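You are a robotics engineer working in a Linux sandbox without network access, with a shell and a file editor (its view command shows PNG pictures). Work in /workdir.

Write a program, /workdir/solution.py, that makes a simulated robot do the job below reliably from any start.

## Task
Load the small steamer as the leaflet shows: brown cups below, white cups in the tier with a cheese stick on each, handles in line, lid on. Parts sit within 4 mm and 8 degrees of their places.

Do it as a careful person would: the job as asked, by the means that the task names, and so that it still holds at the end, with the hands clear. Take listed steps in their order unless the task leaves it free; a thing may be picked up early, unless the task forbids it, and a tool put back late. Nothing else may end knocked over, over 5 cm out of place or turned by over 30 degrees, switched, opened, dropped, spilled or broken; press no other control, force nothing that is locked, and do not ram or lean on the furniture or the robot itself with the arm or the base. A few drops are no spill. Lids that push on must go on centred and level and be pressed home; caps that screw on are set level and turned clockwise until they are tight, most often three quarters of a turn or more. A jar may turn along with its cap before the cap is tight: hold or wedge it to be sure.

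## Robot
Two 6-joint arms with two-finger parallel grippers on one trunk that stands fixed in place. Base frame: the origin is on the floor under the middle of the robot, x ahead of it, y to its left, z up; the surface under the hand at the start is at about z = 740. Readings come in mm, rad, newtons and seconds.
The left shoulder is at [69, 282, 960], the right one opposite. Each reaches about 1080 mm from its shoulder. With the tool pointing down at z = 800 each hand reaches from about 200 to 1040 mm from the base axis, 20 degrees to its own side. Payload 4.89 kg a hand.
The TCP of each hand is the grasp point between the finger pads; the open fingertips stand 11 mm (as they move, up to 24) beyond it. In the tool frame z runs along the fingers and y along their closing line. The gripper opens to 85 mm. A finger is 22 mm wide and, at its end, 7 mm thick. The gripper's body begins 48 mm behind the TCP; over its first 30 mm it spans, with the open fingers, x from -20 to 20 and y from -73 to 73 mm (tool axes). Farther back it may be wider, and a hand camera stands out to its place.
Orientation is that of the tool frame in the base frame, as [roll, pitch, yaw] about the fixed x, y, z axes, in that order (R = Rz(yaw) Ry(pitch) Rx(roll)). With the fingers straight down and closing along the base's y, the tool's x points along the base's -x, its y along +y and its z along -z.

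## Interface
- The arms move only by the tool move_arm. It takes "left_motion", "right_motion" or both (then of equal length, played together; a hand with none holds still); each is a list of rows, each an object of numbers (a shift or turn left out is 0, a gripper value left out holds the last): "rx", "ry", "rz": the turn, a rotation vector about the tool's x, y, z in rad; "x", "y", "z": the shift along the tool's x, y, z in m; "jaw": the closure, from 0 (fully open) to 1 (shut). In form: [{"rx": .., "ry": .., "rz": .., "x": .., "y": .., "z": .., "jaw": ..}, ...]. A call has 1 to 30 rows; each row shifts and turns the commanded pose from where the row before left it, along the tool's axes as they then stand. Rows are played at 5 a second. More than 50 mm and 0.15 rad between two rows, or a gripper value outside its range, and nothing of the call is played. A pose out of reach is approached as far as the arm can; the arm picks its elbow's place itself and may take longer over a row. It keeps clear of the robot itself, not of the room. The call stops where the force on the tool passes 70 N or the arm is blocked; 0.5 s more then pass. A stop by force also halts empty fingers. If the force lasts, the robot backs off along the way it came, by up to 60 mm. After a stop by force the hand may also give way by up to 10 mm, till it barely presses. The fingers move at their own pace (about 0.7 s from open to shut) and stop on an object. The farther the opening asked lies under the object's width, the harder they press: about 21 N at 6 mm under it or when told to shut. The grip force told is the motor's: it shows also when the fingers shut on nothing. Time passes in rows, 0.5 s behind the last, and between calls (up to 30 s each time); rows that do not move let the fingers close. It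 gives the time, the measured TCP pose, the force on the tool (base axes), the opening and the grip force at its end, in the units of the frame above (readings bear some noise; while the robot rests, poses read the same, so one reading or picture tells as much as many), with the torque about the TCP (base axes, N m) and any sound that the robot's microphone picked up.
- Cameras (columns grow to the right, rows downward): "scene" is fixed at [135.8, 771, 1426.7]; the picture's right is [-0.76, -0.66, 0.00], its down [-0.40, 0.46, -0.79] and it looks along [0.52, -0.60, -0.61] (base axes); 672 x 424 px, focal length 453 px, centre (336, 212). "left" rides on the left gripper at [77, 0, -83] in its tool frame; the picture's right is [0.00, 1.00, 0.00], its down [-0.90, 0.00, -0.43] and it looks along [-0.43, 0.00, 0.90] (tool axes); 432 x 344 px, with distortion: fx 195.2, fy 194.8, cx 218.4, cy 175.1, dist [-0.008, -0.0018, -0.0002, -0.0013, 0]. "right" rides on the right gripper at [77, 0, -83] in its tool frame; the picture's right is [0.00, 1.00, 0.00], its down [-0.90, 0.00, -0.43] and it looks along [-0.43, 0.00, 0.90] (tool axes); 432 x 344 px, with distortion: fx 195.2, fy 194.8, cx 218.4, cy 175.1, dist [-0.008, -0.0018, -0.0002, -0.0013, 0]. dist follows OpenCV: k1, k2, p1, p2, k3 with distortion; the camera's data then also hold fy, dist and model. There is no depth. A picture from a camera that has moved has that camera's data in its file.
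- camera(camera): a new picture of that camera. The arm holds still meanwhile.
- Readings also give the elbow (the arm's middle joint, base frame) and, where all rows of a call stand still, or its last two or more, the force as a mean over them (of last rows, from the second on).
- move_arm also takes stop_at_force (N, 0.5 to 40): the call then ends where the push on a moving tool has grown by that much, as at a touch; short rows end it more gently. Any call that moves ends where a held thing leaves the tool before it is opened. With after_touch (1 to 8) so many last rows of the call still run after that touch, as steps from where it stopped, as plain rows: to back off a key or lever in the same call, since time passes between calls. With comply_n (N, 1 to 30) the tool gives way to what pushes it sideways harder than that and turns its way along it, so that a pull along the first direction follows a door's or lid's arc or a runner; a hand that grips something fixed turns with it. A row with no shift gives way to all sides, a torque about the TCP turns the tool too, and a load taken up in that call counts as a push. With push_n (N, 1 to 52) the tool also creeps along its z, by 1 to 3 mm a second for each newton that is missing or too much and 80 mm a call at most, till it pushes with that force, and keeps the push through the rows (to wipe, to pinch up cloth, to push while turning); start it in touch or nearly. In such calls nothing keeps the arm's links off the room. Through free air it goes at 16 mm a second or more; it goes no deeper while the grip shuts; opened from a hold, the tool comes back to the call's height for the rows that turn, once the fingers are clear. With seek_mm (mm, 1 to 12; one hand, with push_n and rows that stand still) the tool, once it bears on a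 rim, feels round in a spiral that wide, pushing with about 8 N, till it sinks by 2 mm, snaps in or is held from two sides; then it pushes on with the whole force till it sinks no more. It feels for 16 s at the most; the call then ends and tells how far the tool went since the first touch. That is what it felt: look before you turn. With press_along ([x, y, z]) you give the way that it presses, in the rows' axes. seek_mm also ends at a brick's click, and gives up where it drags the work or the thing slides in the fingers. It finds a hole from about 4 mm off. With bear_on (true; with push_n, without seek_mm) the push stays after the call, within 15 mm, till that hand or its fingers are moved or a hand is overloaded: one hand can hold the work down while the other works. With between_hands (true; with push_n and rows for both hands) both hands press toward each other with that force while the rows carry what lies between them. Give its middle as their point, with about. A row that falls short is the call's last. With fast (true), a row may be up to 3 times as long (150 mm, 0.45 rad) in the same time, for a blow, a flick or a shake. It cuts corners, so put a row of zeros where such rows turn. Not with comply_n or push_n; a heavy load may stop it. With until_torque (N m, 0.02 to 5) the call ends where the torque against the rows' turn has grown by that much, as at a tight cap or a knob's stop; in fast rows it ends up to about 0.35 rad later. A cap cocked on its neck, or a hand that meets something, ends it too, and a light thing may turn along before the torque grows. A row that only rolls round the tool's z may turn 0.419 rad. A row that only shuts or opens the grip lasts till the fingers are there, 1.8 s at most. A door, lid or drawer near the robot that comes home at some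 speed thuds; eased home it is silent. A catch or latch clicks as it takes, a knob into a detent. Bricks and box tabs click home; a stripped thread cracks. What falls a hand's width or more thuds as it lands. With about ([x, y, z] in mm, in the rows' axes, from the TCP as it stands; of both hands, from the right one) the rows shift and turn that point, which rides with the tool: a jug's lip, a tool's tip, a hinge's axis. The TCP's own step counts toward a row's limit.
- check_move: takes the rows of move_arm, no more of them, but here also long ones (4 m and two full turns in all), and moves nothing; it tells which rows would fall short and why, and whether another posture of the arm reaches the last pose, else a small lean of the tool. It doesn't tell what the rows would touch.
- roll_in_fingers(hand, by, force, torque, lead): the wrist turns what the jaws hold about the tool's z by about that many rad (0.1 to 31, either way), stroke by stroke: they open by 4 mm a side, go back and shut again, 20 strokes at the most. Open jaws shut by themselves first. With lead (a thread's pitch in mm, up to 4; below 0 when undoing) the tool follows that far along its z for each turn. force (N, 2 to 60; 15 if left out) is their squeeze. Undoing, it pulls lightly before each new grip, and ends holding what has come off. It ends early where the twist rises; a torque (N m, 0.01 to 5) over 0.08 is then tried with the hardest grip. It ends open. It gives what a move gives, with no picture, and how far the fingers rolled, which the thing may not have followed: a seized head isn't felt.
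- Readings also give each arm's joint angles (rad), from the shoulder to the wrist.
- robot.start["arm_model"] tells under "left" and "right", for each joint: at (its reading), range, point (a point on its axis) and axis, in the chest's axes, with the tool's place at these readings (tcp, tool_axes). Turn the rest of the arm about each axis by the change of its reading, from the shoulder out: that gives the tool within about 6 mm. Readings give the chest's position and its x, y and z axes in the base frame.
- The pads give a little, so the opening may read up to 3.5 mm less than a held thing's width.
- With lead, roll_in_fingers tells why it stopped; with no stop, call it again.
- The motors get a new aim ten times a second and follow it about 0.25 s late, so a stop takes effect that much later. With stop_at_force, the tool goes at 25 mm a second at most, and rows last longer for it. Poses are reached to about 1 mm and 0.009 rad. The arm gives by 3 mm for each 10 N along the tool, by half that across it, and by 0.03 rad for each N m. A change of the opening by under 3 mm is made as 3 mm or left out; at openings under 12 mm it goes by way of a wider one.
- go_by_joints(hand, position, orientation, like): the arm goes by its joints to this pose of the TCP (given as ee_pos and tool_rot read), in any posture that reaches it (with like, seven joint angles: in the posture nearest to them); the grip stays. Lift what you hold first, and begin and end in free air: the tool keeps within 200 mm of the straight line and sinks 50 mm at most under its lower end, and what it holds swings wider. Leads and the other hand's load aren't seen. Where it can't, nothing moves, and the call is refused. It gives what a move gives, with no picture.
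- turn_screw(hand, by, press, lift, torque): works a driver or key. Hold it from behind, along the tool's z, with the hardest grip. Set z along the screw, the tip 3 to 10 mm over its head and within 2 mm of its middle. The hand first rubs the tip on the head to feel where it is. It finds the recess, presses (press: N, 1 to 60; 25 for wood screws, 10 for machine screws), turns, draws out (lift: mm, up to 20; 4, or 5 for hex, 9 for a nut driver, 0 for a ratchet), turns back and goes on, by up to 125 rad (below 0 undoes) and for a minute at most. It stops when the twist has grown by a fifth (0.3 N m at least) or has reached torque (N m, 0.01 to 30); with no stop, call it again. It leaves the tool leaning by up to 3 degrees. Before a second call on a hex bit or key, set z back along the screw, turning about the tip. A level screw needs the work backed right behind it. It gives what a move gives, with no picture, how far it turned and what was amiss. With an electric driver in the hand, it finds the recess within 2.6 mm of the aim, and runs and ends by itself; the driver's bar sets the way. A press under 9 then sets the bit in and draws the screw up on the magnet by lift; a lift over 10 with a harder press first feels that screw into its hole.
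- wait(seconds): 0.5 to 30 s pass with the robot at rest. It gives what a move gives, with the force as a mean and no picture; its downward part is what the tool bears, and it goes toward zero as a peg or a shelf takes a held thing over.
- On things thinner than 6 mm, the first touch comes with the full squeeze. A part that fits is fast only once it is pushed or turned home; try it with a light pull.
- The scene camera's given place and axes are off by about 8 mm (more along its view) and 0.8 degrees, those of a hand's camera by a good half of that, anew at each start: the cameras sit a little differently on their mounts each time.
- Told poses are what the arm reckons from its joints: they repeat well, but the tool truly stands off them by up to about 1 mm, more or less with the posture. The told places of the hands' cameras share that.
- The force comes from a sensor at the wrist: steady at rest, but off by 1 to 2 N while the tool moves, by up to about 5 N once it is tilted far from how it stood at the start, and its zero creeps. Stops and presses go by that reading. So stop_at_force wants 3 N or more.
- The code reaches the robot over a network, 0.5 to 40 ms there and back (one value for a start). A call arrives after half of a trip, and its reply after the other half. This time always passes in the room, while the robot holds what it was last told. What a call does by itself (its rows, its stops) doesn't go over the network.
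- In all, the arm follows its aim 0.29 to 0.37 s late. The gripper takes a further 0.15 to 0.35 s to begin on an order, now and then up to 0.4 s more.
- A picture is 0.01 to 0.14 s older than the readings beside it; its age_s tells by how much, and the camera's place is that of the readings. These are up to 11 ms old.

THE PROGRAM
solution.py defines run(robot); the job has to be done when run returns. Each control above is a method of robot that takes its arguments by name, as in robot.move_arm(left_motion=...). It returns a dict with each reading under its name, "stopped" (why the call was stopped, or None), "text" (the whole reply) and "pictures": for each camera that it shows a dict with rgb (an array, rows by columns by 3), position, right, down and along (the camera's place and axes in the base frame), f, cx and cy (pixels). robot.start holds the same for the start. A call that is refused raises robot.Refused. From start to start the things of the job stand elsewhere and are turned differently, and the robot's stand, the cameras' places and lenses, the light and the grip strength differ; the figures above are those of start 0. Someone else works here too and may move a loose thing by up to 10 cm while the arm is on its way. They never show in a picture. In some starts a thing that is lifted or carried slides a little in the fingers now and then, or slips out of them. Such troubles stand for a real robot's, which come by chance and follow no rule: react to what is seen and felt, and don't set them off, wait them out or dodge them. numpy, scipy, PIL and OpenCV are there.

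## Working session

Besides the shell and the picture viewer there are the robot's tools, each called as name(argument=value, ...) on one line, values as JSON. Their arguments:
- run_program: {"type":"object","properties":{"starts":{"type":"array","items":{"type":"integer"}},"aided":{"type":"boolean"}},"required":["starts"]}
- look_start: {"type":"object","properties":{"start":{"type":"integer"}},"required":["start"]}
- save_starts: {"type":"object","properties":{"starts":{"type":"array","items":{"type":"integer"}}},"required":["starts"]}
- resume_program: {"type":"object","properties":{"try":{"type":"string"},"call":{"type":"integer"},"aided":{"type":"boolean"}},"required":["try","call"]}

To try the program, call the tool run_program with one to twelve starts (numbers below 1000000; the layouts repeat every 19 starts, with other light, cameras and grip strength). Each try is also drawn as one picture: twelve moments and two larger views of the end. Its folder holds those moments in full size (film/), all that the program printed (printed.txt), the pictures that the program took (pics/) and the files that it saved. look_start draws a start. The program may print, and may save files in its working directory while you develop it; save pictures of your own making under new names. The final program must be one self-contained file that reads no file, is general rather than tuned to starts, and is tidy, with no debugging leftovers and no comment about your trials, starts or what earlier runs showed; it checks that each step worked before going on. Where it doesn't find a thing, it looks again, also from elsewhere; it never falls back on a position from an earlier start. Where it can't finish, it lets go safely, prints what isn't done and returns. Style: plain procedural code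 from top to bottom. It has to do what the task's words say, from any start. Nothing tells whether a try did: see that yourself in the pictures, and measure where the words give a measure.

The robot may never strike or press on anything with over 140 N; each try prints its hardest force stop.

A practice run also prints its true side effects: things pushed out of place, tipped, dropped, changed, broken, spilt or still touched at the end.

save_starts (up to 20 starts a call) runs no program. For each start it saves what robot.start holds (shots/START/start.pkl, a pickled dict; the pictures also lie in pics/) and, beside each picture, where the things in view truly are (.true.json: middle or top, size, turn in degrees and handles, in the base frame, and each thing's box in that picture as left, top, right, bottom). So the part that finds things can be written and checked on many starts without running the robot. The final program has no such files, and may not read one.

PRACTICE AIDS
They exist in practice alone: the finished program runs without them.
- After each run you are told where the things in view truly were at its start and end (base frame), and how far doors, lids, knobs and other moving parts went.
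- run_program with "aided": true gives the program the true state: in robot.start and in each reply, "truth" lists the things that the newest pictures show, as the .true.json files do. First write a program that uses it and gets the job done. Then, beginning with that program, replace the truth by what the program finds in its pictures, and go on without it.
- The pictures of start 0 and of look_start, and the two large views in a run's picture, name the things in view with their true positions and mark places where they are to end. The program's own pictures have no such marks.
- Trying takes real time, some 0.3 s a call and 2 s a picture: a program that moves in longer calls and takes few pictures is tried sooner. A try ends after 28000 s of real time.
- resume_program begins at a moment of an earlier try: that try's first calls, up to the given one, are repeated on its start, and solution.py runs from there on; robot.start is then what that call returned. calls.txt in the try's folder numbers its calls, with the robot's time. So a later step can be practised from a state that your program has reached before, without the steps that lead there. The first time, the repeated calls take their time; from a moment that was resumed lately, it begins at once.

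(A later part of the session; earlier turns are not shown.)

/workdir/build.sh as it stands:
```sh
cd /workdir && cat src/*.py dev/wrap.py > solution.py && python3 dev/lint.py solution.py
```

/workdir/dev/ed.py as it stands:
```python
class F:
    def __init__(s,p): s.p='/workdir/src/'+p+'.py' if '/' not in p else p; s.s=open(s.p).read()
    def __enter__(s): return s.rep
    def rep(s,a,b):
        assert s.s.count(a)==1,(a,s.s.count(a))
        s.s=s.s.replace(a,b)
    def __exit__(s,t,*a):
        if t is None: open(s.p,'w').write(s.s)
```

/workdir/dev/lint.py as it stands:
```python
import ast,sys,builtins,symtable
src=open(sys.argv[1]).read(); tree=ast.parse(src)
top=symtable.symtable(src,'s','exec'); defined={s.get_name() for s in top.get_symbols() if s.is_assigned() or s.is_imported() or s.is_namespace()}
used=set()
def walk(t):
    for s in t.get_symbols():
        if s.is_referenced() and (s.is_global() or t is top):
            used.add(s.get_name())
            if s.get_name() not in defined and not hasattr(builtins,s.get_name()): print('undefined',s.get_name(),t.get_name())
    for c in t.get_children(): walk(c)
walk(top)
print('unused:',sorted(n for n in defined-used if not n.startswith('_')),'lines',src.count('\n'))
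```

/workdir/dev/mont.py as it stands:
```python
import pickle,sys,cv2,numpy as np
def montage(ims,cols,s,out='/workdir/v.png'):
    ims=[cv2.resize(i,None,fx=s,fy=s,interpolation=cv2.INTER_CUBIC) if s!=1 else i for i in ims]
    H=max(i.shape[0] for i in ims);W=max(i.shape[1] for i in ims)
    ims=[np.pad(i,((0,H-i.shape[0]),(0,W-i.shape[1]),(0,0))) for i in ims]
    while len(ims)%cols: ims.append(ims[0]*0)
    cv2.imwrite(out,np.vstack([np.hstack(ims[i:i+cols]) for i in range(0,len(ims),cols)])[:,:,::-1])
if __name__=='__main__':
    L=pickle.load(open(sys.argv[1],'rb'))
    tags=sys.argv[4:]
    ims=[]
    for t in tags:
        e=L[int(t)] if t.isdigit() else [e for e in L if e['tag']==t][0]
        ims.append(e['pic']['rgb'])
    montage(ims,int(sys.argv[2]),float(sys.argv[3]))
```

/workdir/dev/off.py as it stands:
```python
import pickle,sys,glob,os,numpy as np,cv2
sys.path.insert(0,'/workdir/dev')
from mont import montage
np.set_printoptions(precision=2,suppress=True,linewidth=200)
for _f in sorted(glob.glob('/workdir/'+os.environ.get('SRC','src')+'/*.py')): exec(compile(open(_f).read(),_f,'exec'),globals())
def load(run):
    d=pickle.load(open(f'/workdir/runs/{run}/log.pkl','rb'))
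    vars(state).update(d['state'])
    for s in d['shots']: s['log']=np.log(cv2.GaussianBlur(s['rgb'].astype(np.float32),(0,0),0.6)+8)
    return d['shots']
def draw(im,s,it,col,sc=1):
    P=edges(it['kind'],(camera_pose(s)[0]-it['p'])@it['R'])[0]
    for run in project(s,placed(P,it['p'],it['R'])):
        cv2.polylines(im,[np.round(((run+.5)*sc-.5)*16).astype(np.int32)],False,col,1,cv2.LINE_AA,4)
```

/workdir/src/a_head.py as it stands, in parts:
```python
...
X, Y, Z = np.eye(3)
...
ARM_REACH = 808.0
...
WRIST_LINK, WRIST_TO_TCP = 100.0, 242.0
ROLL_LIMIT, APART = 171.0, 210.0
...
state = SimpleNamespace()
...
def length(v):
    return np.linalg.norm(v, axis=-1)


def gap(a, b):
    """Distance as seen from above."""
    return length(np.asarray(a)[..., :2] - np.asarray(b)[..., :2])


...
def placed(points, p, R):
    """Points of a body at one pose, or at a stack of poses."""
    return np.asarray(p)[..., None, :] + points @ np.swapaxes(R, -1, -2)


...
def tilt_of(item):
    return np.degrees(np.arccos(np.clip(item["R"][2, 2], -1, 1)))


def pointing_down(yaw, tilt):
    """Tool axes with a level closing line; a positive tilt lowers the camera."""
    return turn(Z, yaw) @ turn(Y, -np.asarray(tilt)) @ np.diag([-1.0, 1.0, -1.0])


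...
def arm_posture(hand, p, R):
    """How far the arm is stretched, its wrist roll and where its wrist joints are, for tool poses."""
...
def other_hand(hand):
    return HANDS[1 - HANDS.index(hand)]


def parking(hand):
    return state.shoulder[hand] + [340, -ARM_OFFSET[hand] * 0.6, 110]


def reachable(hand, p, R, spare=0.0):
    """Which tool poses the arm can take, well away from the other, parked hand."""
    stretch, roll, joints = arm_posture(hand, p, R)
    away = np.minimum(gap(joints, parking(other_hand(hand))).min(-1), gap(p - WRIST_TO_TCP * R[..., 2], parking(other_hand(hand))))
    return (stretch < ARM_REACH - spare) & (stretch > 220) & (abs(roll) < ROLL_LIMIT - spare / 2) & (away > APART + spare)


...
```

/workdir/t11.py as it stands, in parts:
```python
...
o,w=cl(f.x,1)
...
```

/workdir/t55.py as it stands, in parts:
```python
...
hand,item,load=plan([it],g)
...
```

```bash
cd /workdir; python3 - <<'E'
import sys; sys.path.insert(0,'dev')
from ed import F
with F('a_head') as rep:
    rep('''    stretch, roll, joints = arm_posture(hand, p, R)
    away = np.minimum(gap(joints, parking(other_hand(hand))).min(-1), gap(p - WRIST_TO_TCP * R[..., 2], parking(other_hand(hand))))
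    return (stretch < ARM_REACH - spare) & (stretch > 220) & (abs(roll) < ROLL_LIMIT - spare / 2) & (away > APART + spare)
''','''    stretch, roll, joints = arm_posture(hand, p, R)
    other = parking(other_hand(hand))
    away = np.minimum(gap(joints, other).min(-1), gap(p - WRIST_TO_TCP * R[..., 2], other))
    within_reach = (stretch < ARM_REACH - spare) & (stretch > ARM_FOLDED + 5 * spare)
    return within_reach & (abs(roll) < ROLL_LIMIT - spare / 2) & (away > APART + spare)
''')
    rep("ARM_REACH = 808.0","ARM_REACH, ARM_FOLDED = 808.0, 195.0")
with F('d_plan') as rep:
    rep('''    """A cost for each earlier attempt at a thing that still lies there: more if it was made in the same way."""
    return sum(0.15 + 0.5 * (same_hand == hand and length(R - load["R"]).max() < 0.2)
               for same_hand, p, R in state.attempts if length(p - item["p"]) < 10)
''','''    """A cost for each earlier attempt at a thing that still lies there; no way is tried more than three times."""
    alike = [same_hand == hand and length(R - load["R"]).max() < 0.2
             for same_hand, p, R in state.attempts if length(p - item["p"]) < 10]
    return 0.15 * len(alike) + 0.5 * sum(alike) if sum(alike) < 3 else np.inf
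''')
E
for r in 41 42; do grep -v "meas True" runs/030_start$r/trace.txt | grep -B8 -A5 "did not go down" | cut -c1-150; echo; done; for r in 46 47; do grep -v "meas True" runs/030_start$r/trace.txt | grep -B6 "not gripped" | cut -c1-150; echo; done
```

```text
[226 s51 474] PICK right white cup [ 554.4 -219.5  752. ] handicap 0.06 tilt 25 w 48.6
[230 s52 484]   item [-0.1  0.2  0. ] white cup [ 554.4 -219.3  752. ] [0.45, 1.0] err[ 0.4 -0.3 -0. ] tilt 0/0 
[233 s52 492]   jaw 41.1 -> 48.8 21.3 N z 788.8 F [0.0, -0.3, 1.2]
[237 s53 499]   load [ 1.5 -0.3 -7.3] [ 0.3 -4.6  0. ] white cup [896.  -21.7 962.8] [0.48, 0.66] err[-0.5 -1.7  6.8] tilt 4/0
[237 s53 499]   meas False [0. 0. 0.] err[-0.2  0.3 -0.5] yaw-0 tilt 0/0 [8, 6, 6]
[239 s54 500]   load [ 0. -0. -0.] [ 0. -0. -0.] white cup [898.1 -21.5 955.8] [0.63, 0.64] err[-0.8 -1.5  5.8] tilt 0/5
[241 s54 505]   LOWER 1 calls; over enough 0.5 step 45.0
[242 s54 506]   LOWER 1 calls; over enough 6.5 step 1.0
[243 s54 507] TROUBLE the white cup did not go down into its place
[243 s54 507] RECOVER
[246 s55 512]   load [ 0.  0. -0.] [-0. -0. -0.] white cup [ 557.8 -160.7  837.3] [0.54, 0.59] err[-0.3 -0.7  6.3] tilt 0/2
[249 s55 518]   LOWER 1 calls; over enough 5.5 step 1.0
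[250 s55 519]   jaw 54.6 -> 54.4 0.0 N z 788.7 F [-0.7, -0.5, 0.6]
[253 s56 522]   item [-0.2  0.5  0. ] white cup [ 557.3 -160.5  752. ] [0.45, 1.0] err[ 0.3 -0.5 -0. ] tilt 0/0 

[225 s50 454]   item [ 0.1 -0.3  0. ] white cup [ 639.4 -241.8  752. ] [0.63, 1.0] err[0.4 0.2 0. ] tilt 0/0 
[228 s50 462]   jaw 41.1 -> 49.5 25.6 N z 787.8 F [0.8, 0.5, 1.2]
[232 s51 468]   load [ 3.  -4.2 -4. ] [11.5 -0.8 -0. ] white cup [873.4  18.3 961.1] [0.59, 0.82] err[1.9 0.3 4.9] tilt 9/1
[232 s51 468]   meas False [0. 0. 0.] err[-0.1  0.3  0.3] yaw+0 tilt 0/0 [0, 3, 0]
[234 s52 470]   load [ 0. -0. -0.] [ 0.  0. -0.] white cup [870.7  18.9 956.1] [0.7, 0.68] err[2.6 0.9 4.1] tilt 0/10
[234 s52 470]   meas False [0. 0. 0.] err[-0.1  0.3  0.3] yaw+0 tilt 0/0 [0, 4, 0]
[236 s52 474]   LOWER 1 calls; over enough 1.0 step 45.0
[237 s52 476]   LOWER 1 calls; over enough 7.5 step 1.0
[238 s52 477] TROUBLE the white cup did not go down into its place
[238 s52 477] RECOVER
[241 s53 481]   load [ 0. -0. -0.] [-0. -0.  0.] white cup [703.6 302.  837. ] [0.68, 0.69] err[2.6 1.1 4. ] tilt 0/10
[244 s53 488]   LOWER 1 calls; over enough 5.2 step 1.0
[245 s53 489]   jaw 54.6 -> 54.3 0.1 N z 790.3 F [1.4, 0.5, 1.1]
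[248 s54 492]   item [-2.3 -0.5  0. ] white cup [701.1 301.9 752. ] [0.63, 1.0] err[ 0.1 -0.1  0. ] tilt 0/0 

[274 s59 554]   item [-0.1  0.2  0.1] white cup [723.6 110.6 870.7] [0.56, 0.95] err[-52.4 -28.4  -0.3] tilt 0/0 GOAL d[-0.4  0.7  0. ] yaw+0.0
[274 s59 554] PICK left white cup [ 500.8 -167.4  758.3] handicap 0.4 tilt 25 w 48.6
[279 s60 570]   item [0.4 0.2 0. ] white cup [ 501.2 -167.2  758.3] [0.73, 1.0] err[-289.9 -190.7 -125.4] tilt 81/0 
[281 s60 573]   TEXT left hand out of reach, approached as far as the arm can: row 1 (row 1: the arm would meet the other arm; short by 13.0 mm and 0.
[281 s60 575]   LOWER 1 calls; over enough 54.6 step 45.0
[283 s61 576]   item [-0.  -0.2  0. ] white cup [ 501.2 -167.4  758.3] [0.73, 1.0] err[-289.9 -190.9 -125.4] tilt 81/0 
[283 s61 576] TROUBLE the white cup was not gripped

[ 42 s17 102] PICK left brown cup [701.1 482.6 752. ] handicap 0.1 tilt 25 w 48.6
[ 46 s18 119]   item [-0.5 -0.9  0. ] brown cup [700.7 481.7 752. ] [0.78, 0.91] err[-0.3 -1.3 -0. ] tilt 0/0 
[ 48 s18 121]   STOP row 2 (left hand): the force on the tool cha [697.3, 479.7, 796.2] [-1.0, 1.2, 3.9] 67.2
[ 49 s18 125]   STOP row 1 (left hand): the force on the tool cha [697.5, 479.4, 796.1] [-1.9, 1.3, 5.0] 67.6
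[ 49 s18 126]   LOWER 2 calls; over enough 5.9 step 45.0
[ 51 s19 128]   item [  4.4 -30.2   0. ] brown cup [705.  451.5 752. ] [0.78, 0.92] err[-1.  -1.5 -0. ] tilt 0/0 
[ 51 s19 128] TROUBLE the brown cup was not gripped
```

```bash
cd /workdir; grep -v "meas True" runs/030_start48/trace.txt | tail -24 | cut -c1-150; echo;  grep -v "meas True" runs/030_start50/trace.txt | grep -B4 -A6 TROUBLE | cut -c1-150; grep -n "GONE\|NEW\|STOCK" runs/030_start50/trace.txt | cut -c1-150
```

```text
[408 s84 834] PICK right lid [ 928.4 -227.5  752. ] handicap 0.2 tilt 45 w 33.0
[411 s85 845]   item [1.4 1.8 0. ] lid [ 929.8 -225.7  752. ] 0 err[0.8 1.3 0.5] tilt 0/0 
[414 s85 850]   jaw 20.0 -> 33.5 33.7 N z 861.1 F [1.6, 0.4, -0.7]
[416 s85 852]   STOP row 4 (right hand): the held thing left the  [926.5, -233.1, 993.4] [0.6, 0.3, -1.8] 20.1
[416 s85 853] TROUBLE the right hand did not get to [ 921.   73. 1067.]: stopped in row 4 (right hand): the held thing left the tool; the commanded po
[416 s85 853] RECOVER
[418 s86 856]   insp tier [926.6  80.3 870.5] [0, 4, 0] err[-0.4  1.3 -0.1] yaw+0 tilt 0/0 GOAL d[0.3 1.2 0.8] yaw+0.3
[423 s88 869]   insp tier [926.4  79.1 870.2] [0, 4, 0] err[-0.6  0.1 -0.4] yaw-0 tilt 0/0 GOAL d[0.4 1.2 0.8] yaw+0.3
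[423 s88 869] PICK right lid [ 926.  -234.3  752. ] handicap 0.26 tilt 40 w 33.0
[426 s89 880]   meas False [0. 0. 0.] err[1.  1.7 0.5] tilt 0/0 [np.float64(0.22), np.float32(0.91)]
[426 s89 880]   meas False [0. 0. 0.] err[1.  1.7 0.5] tilt 0/0 [np.float64(0.22), np.float32(0.91)]
[426 s89 880] TROUBLE the lid is not where it was
[426 s89 880] RECOVER
[428 s90 886]   insp tier [926.6  80.3 870.4] [0, 4, 0] err[-0.4  1.3 -0.2] yaw+0 tilt 0/0 GOAL d[0.3 1.2 0.8] yaw+0.3
[430 s91 889]   insp lid [ 925.3 -235.4  752. ] 0 err[0.3 0.6 0.5] tilt 0/0 
[433 s92 900]   insp tier [926.7  79.2 870.5] [0, 4, 0] err[-0.3  0.2 -0.1] yaw-0 tilt 0/0 GOAL d[0.4 1.2 0.8] yaw+0.3
[433 s92 900] PICK right lid [ 925.3 -235.4  752. ] handicap 0.2 tilt 45 w 33.0
[436 s93 911]   item [0.5 0.7 0. ] lid [ 925.9 -234.7  752. ] 0 err[0.9 1.3 0.5] tilt 0/0 
[439 s93 916]   jaw 20.0 -> 33.5 33.6 N z 861.4 F [1.1, 0.8, -1.5]
[443 s94 922]   load [ 0. -0. -0.] [ 0. -0. -0.] lid [928.2  79.5 959. ] [0.43, 0.5] err[0.5 1.1 0.5] tilt 1/1
[447 s94 930]   jaw 53.0 -> 52.7 0.0 N z 1033.5 F [0.3, 0.5, -2.0]
[451 s95 934]   insp lid [925.5  79.  924.5] 0 err[0.7 1.3 1. ] tilt 1/0 GOAL d[-1.2 -0.2  1.6] yaw-0.0
[451 s95 934] DONE lid
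[451 s95 934]       lid [925.5  79.  924.5] 0 err[0.7 1.3 1. ] tilt 1/0 GOAL d[-1.2 -0.2  1.6] yaw-0.0

[193 s45 401] PICK right white cup [ 579.7 -475.3  752. ] handicap 0.02 tilt 15 w 48.6
[197 s46 413]   item [ 0.  -0.3  0. ] white cup [ 579.7 -475.6  752. ] [0.45, 0.93] err[-0.3  0.4  0. ] tilt 0/0 
[200 s46 422]   jaw 41.1 -> 49.2 20.5 N z 790.1 F [-1.4, 0.3, 0.5]
[201 s46 422]   STOP row 5 (right hand): the held thing left the  [578.0, -475.3, 865.9] [-1.3, 0.0, -0.5] 41.6
[202 s46 424] TROUBLE the white cup has slipped out
[202 s46 424] RECOVER
[205 s47 428]   insp lid [ 886.4 -348.8  752. ] 0 err[0.4 0.2 0.5] tilt 0/0 
[207 s48 431]   insp tier [821.  -62.8 870.9] 0 err[-0.   0.2  0.3] yaw-0 tilt 0/0 GOAL d[-1.   0.4 -0.3] yaw+0.1
[209 s49 444]   + NEW white cup [ 582.7 -485.1  752. ] [0.35, 1.0] err[-0.3 -0.1  0. ] tilt 0/0
[209 s49 444] PICK right white cup [ 582.7 -485.1  752. ] handicap 0.02 tilt 15 w 48.6
[211 s50 448]   item [ 0.4 -0.1  0. ] white cup [ 583.2 -485.3  752. ] [0.48, 0.9] err[ 0.2 -0.3  0. ] tilt 0/0 
--
[395 s82 789]   load [ 0.  0. -0.] [0. 0. 0.] stick [768.9 -33.  955.9] [0.61, 0.64] err[ 0.9 -0.  -0.6] yaw+0 tilt 0/0
[399 s82 798]   jaw 19.0 -> 18.8 0.1 N z 924.2 F [-0.2, 0.7, 0.2]
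[402 s83 800]   - GONE stick [770.4 -93.9 896. ] [0.89, 1.0] err[0.4 0.1 0.5] yaw-0 tilt 0/0
[402 s83 800]   item [-0.2 -0.2 -0.3] stick [769.6 -34.1 896. ] [0.94, 1.0] err[ 0.6 -0.1  0.5] yaw-0 tilt 0/0 GOAL d[0. 0. 0.] yaw+0.0
[402 s83 800] TROUBLE a stick is missing
[402 s83 800] RECOVER
[405 s84 810]   insp lid [ 886.1 -348.3  752. ] 0 err[0.1 0.7 0.5] tilt 0/0 
[407 s85 816]   + NEW stick [769.2 -93.7 895.6] [0.89, 1.0] err[-0.8  0.3  0.1] yaw+1 tilt 0/0
[407 s85 816]   insp tier [821.  -63.1 870.6] 0 err[-0.  -0.1  0. ] yaw-0 tilt 0/0 GOAL d[-1.   0.4 -0.3] yaw+0.1
[409 s86 818]   insp tier [820.8 -62.7 870.7] 0 err[-0.2  0.3  0.1] yaw-0 tilt 0/0 GOAL d[-1.   0.4 -0.3] yaw+0.1
[409 s86 818] DONE stick
1:[ 43 s17 102]   - GONE stick [ 670.  -168.6  752. ] [0.85, 0.97] err[89.  62.4  0.5] yaw+68 tilt 0/0
2:[ 47 s19 118] STOCK [1, 1, 1, 6, 6, 6] 31.5
91:[209 s49 444]   + NEW white cup [ 582.7 -485.1  752. ] [0.35, 1.0] err[-0.3 -0.1  0. ] tilt 0/0
189:[402 s83 800]   - GONE stick [770.4 -93.9 896. ] [0.89, 1.0] err[0.4 0.1 0.5] yaw-0 tilt 0/0
196:[407 s85 816]   + NEW stick [769.2 -93.7 895.6] [0.89, 1.0] err[-0.8  0.3  0.1] yaw+1 tilt 0/0
```

```bash
cd /workdir; grep -n "GONE\|NEW\|STOCK\|TROUBLE\|PICK.*white" runs/030_start46/trace.txt | cut -c1-150; python3 - <<'E'
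exec(open('/workdir/dev/off.py').read())
S=load('030_start46')
print(state.board['p'],state.margin)
first=[s['id'] for s in S if any(it['kind']=='white cup' and tilt_of(it)>45 for it in s['things'])][0]
print(first, [(it['p'].round()) for it in S[first]['things'] if it['kind']=='white cup'])
ims=[]
for i in (first-1,60,61):
    s=S[i]; state.mount=s['mount']; im=cv2.resize(s['rgb'],None,fx=1.4,fy=1.4,interpolation=cv2.INTER_CUBIC)
    for it in S[i+1]['things']:
        if it['kind']=='white cup' and tilt_of(it)>45: draw(im,s,it,(255,0,255),1.4)
    ims.append(im)
montage(ims,3,1)
E
```

```text
1:[ 44 s18 122] STOCK [1, 1, 1, 6, 6, 6] 36.0
71:[172 s41 363] PICK left white cup [514.7  45.2 752. ] handicap 0.0 tilt 0 w 48.6
79:[190 s44 400] PICK left white cup [515.3 -51.  752. ] handicap 0.02 tilt 10 w 48.6
87:[207 s47 431] PICK left white cup [ 591.3 -157.9  752. ] handicap 0.01 tilt 10 w 48.6
95:[224 s50 461] PICK left white cup [ 550.9 -245.8  752. ] handicap 0.0 tilt 0 w 48.6
103:[241 s53 493] PICK left white cup [827.7 106.8 870.8] handicap 0.56 tilt 10 w 48.6
112:[256 s56 519] PICK right white cup [ 610.4 -314.   752. ] handicap 0.0 tilt 0 w 48.6
120:[274 s59 554] PICK left white cup [ 500.8 -167.4  758.3] handicap 0.4 tilt 25 w 48.6
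125:[283 s61 576] TROUBLE the white cup was not gripped
131:[290 s63 597] PICK left white cup [ 501.2 -167.4  758.3] handicap 0.42 tilt 35 w 48.6
[710.9  81.1 752. ] 36.0
19 [array([514.,  47., 752.]), array([514., -49., 752.]), array([ 591., -158.,  752.]), array([ 551., -246.,  752.]), array([ 610., -314.,  752.]), array([ 501., -166.,  758.])]
```

View /workdir/v.png

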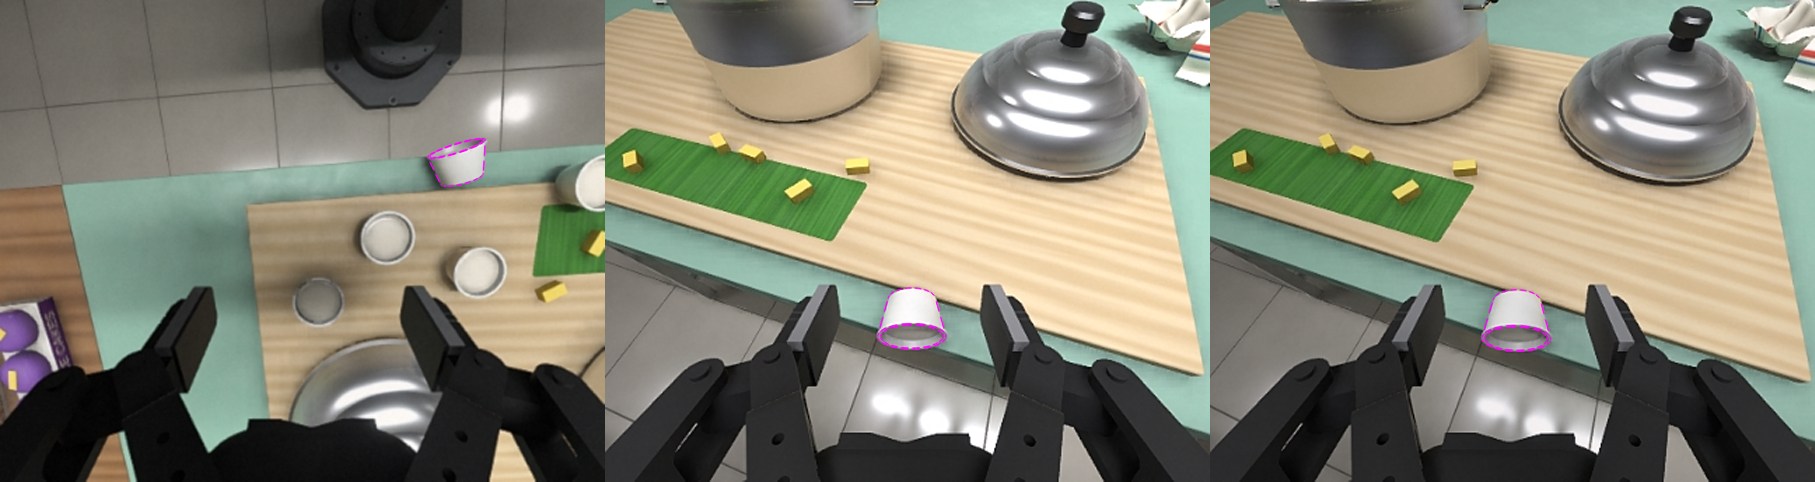

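```bash
cd /workdir; grep -h "TEXT" runs/0[23]*/trace.txt | cut -c1-260 | sed 's/^.*TEXT//' | sort | uniq -c | sort -rn | head; sed -n 131,140p runs/030_start46/trace.txt | cut -c1-120; python3 - <<'E'
exec(open('/workdir/dev/off.py').read())
S=load('030_start46')
for i in (60,61,64):
    s=S[i]
    for dz in (0,-30,-85):
        p=s['p']+dz*Z; st,roll,j=arm_posture('left',p,s['R']); w=p-WRIST_TO_TCP*s['R'][:,2]
        print(i,dz,p.round(),st.round(),roll.round(),j.round().tolist(),w.round(),'to shoulder',length(np.vstack([j,w])-state.shoulder['right']).round(),'park',gap(np.vstack([j,w]),parking('right')).round())
print(parking('right'),arm_posture('right',parking('right'),pointing_down(-134/5,0)))
E
grep -n "^28[01] \|^280\|^281" runs/030_start46/calls.txt | cut -c1-300
```

```text
      1  left hand out of reach, approached as far as the arm can: row 1 (row 1: the arm would meet the other arm; short by 13.0 mm and 0.0 rad)
[290 s63 597] PICK left white cup [ 501.2 -167.4  758.3] handicap 0.42 tilt 35 w 48.6
[294 s64 612]   item [0. 0. 0.] white cup [ 501.2 -167.4  758.3] [0.73, 1.0] err[-289.9 -190.9 -125.4] tilt 81/0 
[297 s64 620]   jaw 41.1 -> 49.6 35.0 N z 768.0 F [0.5, 0.6, -1.3]
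[301 s65 626]   load [0. 0. 0.] [ 0.  0. -0.] white cup [724.8  49.3 956.6] [0.69, 0.79] err[-52.2  30.3  85.6] tilt 0/0
[301 s65 626]   meas False [0. 0. 0.] err[0.2 1.8 0.2] yaw+0 tilt 0/0 [4, 5, 4]
[305 s65 635]   jaw 54.6 -> 54.4 0.0 N z 914.4 F [0.5, 0.1, 1.0]
[308 s66 637]   meas True [-0.2 -1.5 -0.2] err[ 0.1  0.3 -0. ] yaw+0 tilt 0/0 [8, 9, 8]
[308 s66 637]   item [-0.3  0.2 -0.2] white cup [724.2  50.7 870.6] [0.41, 1.0] err[-52.8  31.7  -0.4] tilt 0/0 GOAL d[-
[311 s67 649]   meas True [0.3 1.1 0.2] err[0.4 1.4 0.2] yaw+0 tilt 0/0 [18, 21, 18]
[311 s67 649]   insp tier [776.4  80.4 870.8] 0 err[0.4 1.4 0.2] yaw+0 tilt 0/0 GOAL d[0.  1.6 0.1] yaw+0.2
60 0 [ 460. -180.  850.] 583.0 110.0 [[223.0, -155.0, 958.0], [340.0, -91.0, 958.0]] [ 269. -239.  986.] to shoulder [311. 432. 277.] park [388. 414. 292.]
60 -30 [ 460. -180.  820.] 583.0 110.0 [[223.0, -155.0, 928.0], [340.0, -91.0, 928.0]] [ 269. -239.  956.] to shoulder [313. 434. 276.] park [388. 414. 292.]
60 -85 [ 460. -180.  765.] 589.0 110.0 [[223.0, -155.0, 873.0], [340.0, -91.0, 873.0]] [ 269. -239.  901.] to shoulder [323. 441. 282.] park [388. 414. 292.]
61 0 [ 461. -180.  850.] 586.0 109.0 [[223.0, -158.0, 957.0], [341.0, -94.0, 957.0]] [ 269. -243.  984.] to shoulder [308. 430. 275.] park [385. 410. 289.]
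61 -30 [ 461. -180.  820.] 587.0 109.0 [[223.0, -158.0, 927.0], [341.0, -94.0, 927.0]] [ 269. -243.  954.] to shoulder [310. 431. 274.] park [385. 410. 289.]
61 -85 [ 461. -180.  765.] 592.0 109.0 [[223.0, -158.0, 872.0], [341.0, -94.0, 872.0]] [ 269. -243.  899.] to shoulder [320. 439. 281.] park [385. 410. 289.]
64 0 [ 462. -180.  854.] 585.0 -71.0 [[246.0, -149.0, 998.0], [360.0, -80.0, 998.0]] [ 296. -233. 1021.] to shoulder [330. 455. 307.] park [384. 422. 287.]
64 -30 [ 462. -180.  824.] 584.0 -71.0 [[246.0, -149.0, 968.0], [360.0, -80.0, 968.0]] [ 296. -233.  991.] to shoulder [328. 453. 302.] park [384. 422. 287.]
64 -85 [ 462. -180.  769.] 586.0 -71.0 [[246.0, -149.0, 913.0], [360.0, -80.0, 913.0]] [ 296. -233.  936.] to shoulder [331. 456. 302.] park [384. 422. 287.]
[ 400.2 -500.3 1070.1] (np.float64(416.5099851588015), np.float64(-9.05750818445238), array([[ 319.15, -441.72, 1312.1 ],
       [ 240.66, -550.33, 1312.1 ]]))
280:280 573.1 s move_arm
281:281 574.9 s move_arm
```

```bash
cd /workdir; python3 - <<'E'
import sys; sys.path.insert(0,'dev')
from ed import F
with F('a_head') as rep:
    rep('''    other = parking(other_hand(hand))
    away = np.minimum(gap(joints, other).min(-1), gap(p - WRIST_TO_TCP * R[..., 2], other))
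''','''    wrist, other = np.concatenate([joints, placed(-WRIST_TO_TCP * Z[None], p, R)], -2), other_hand(hand)
    away = np.minimum(gap(wrist, parking(other)), gap(wrist, state.shoulder[other]) - 80).min(-1)
''')
    rep('''well away from the other, parked hand."""''','''well away from the other, parked arm."""''')
E
export OMP_NUM_THREADS=1 OPENBLAS_NUM_THREADS=1; python3 t55.py | tail -3; sh build.sh
```

```text
[-0.98 -0.08  0.16] shoulder {'left': array([ 59.7, 420. , 959.8]), 'right': array([  59.7, -420. ,  959.8])}
unused: [] lines 1765Traceback (most recent call last):
  File "/workdir/t55.py", line 8, in <module>
    hand,item,load=plan([it],g)
    ^^^^^^^^^^^^^^
TypeError: cannot unpack non-iterable NoneType object
```

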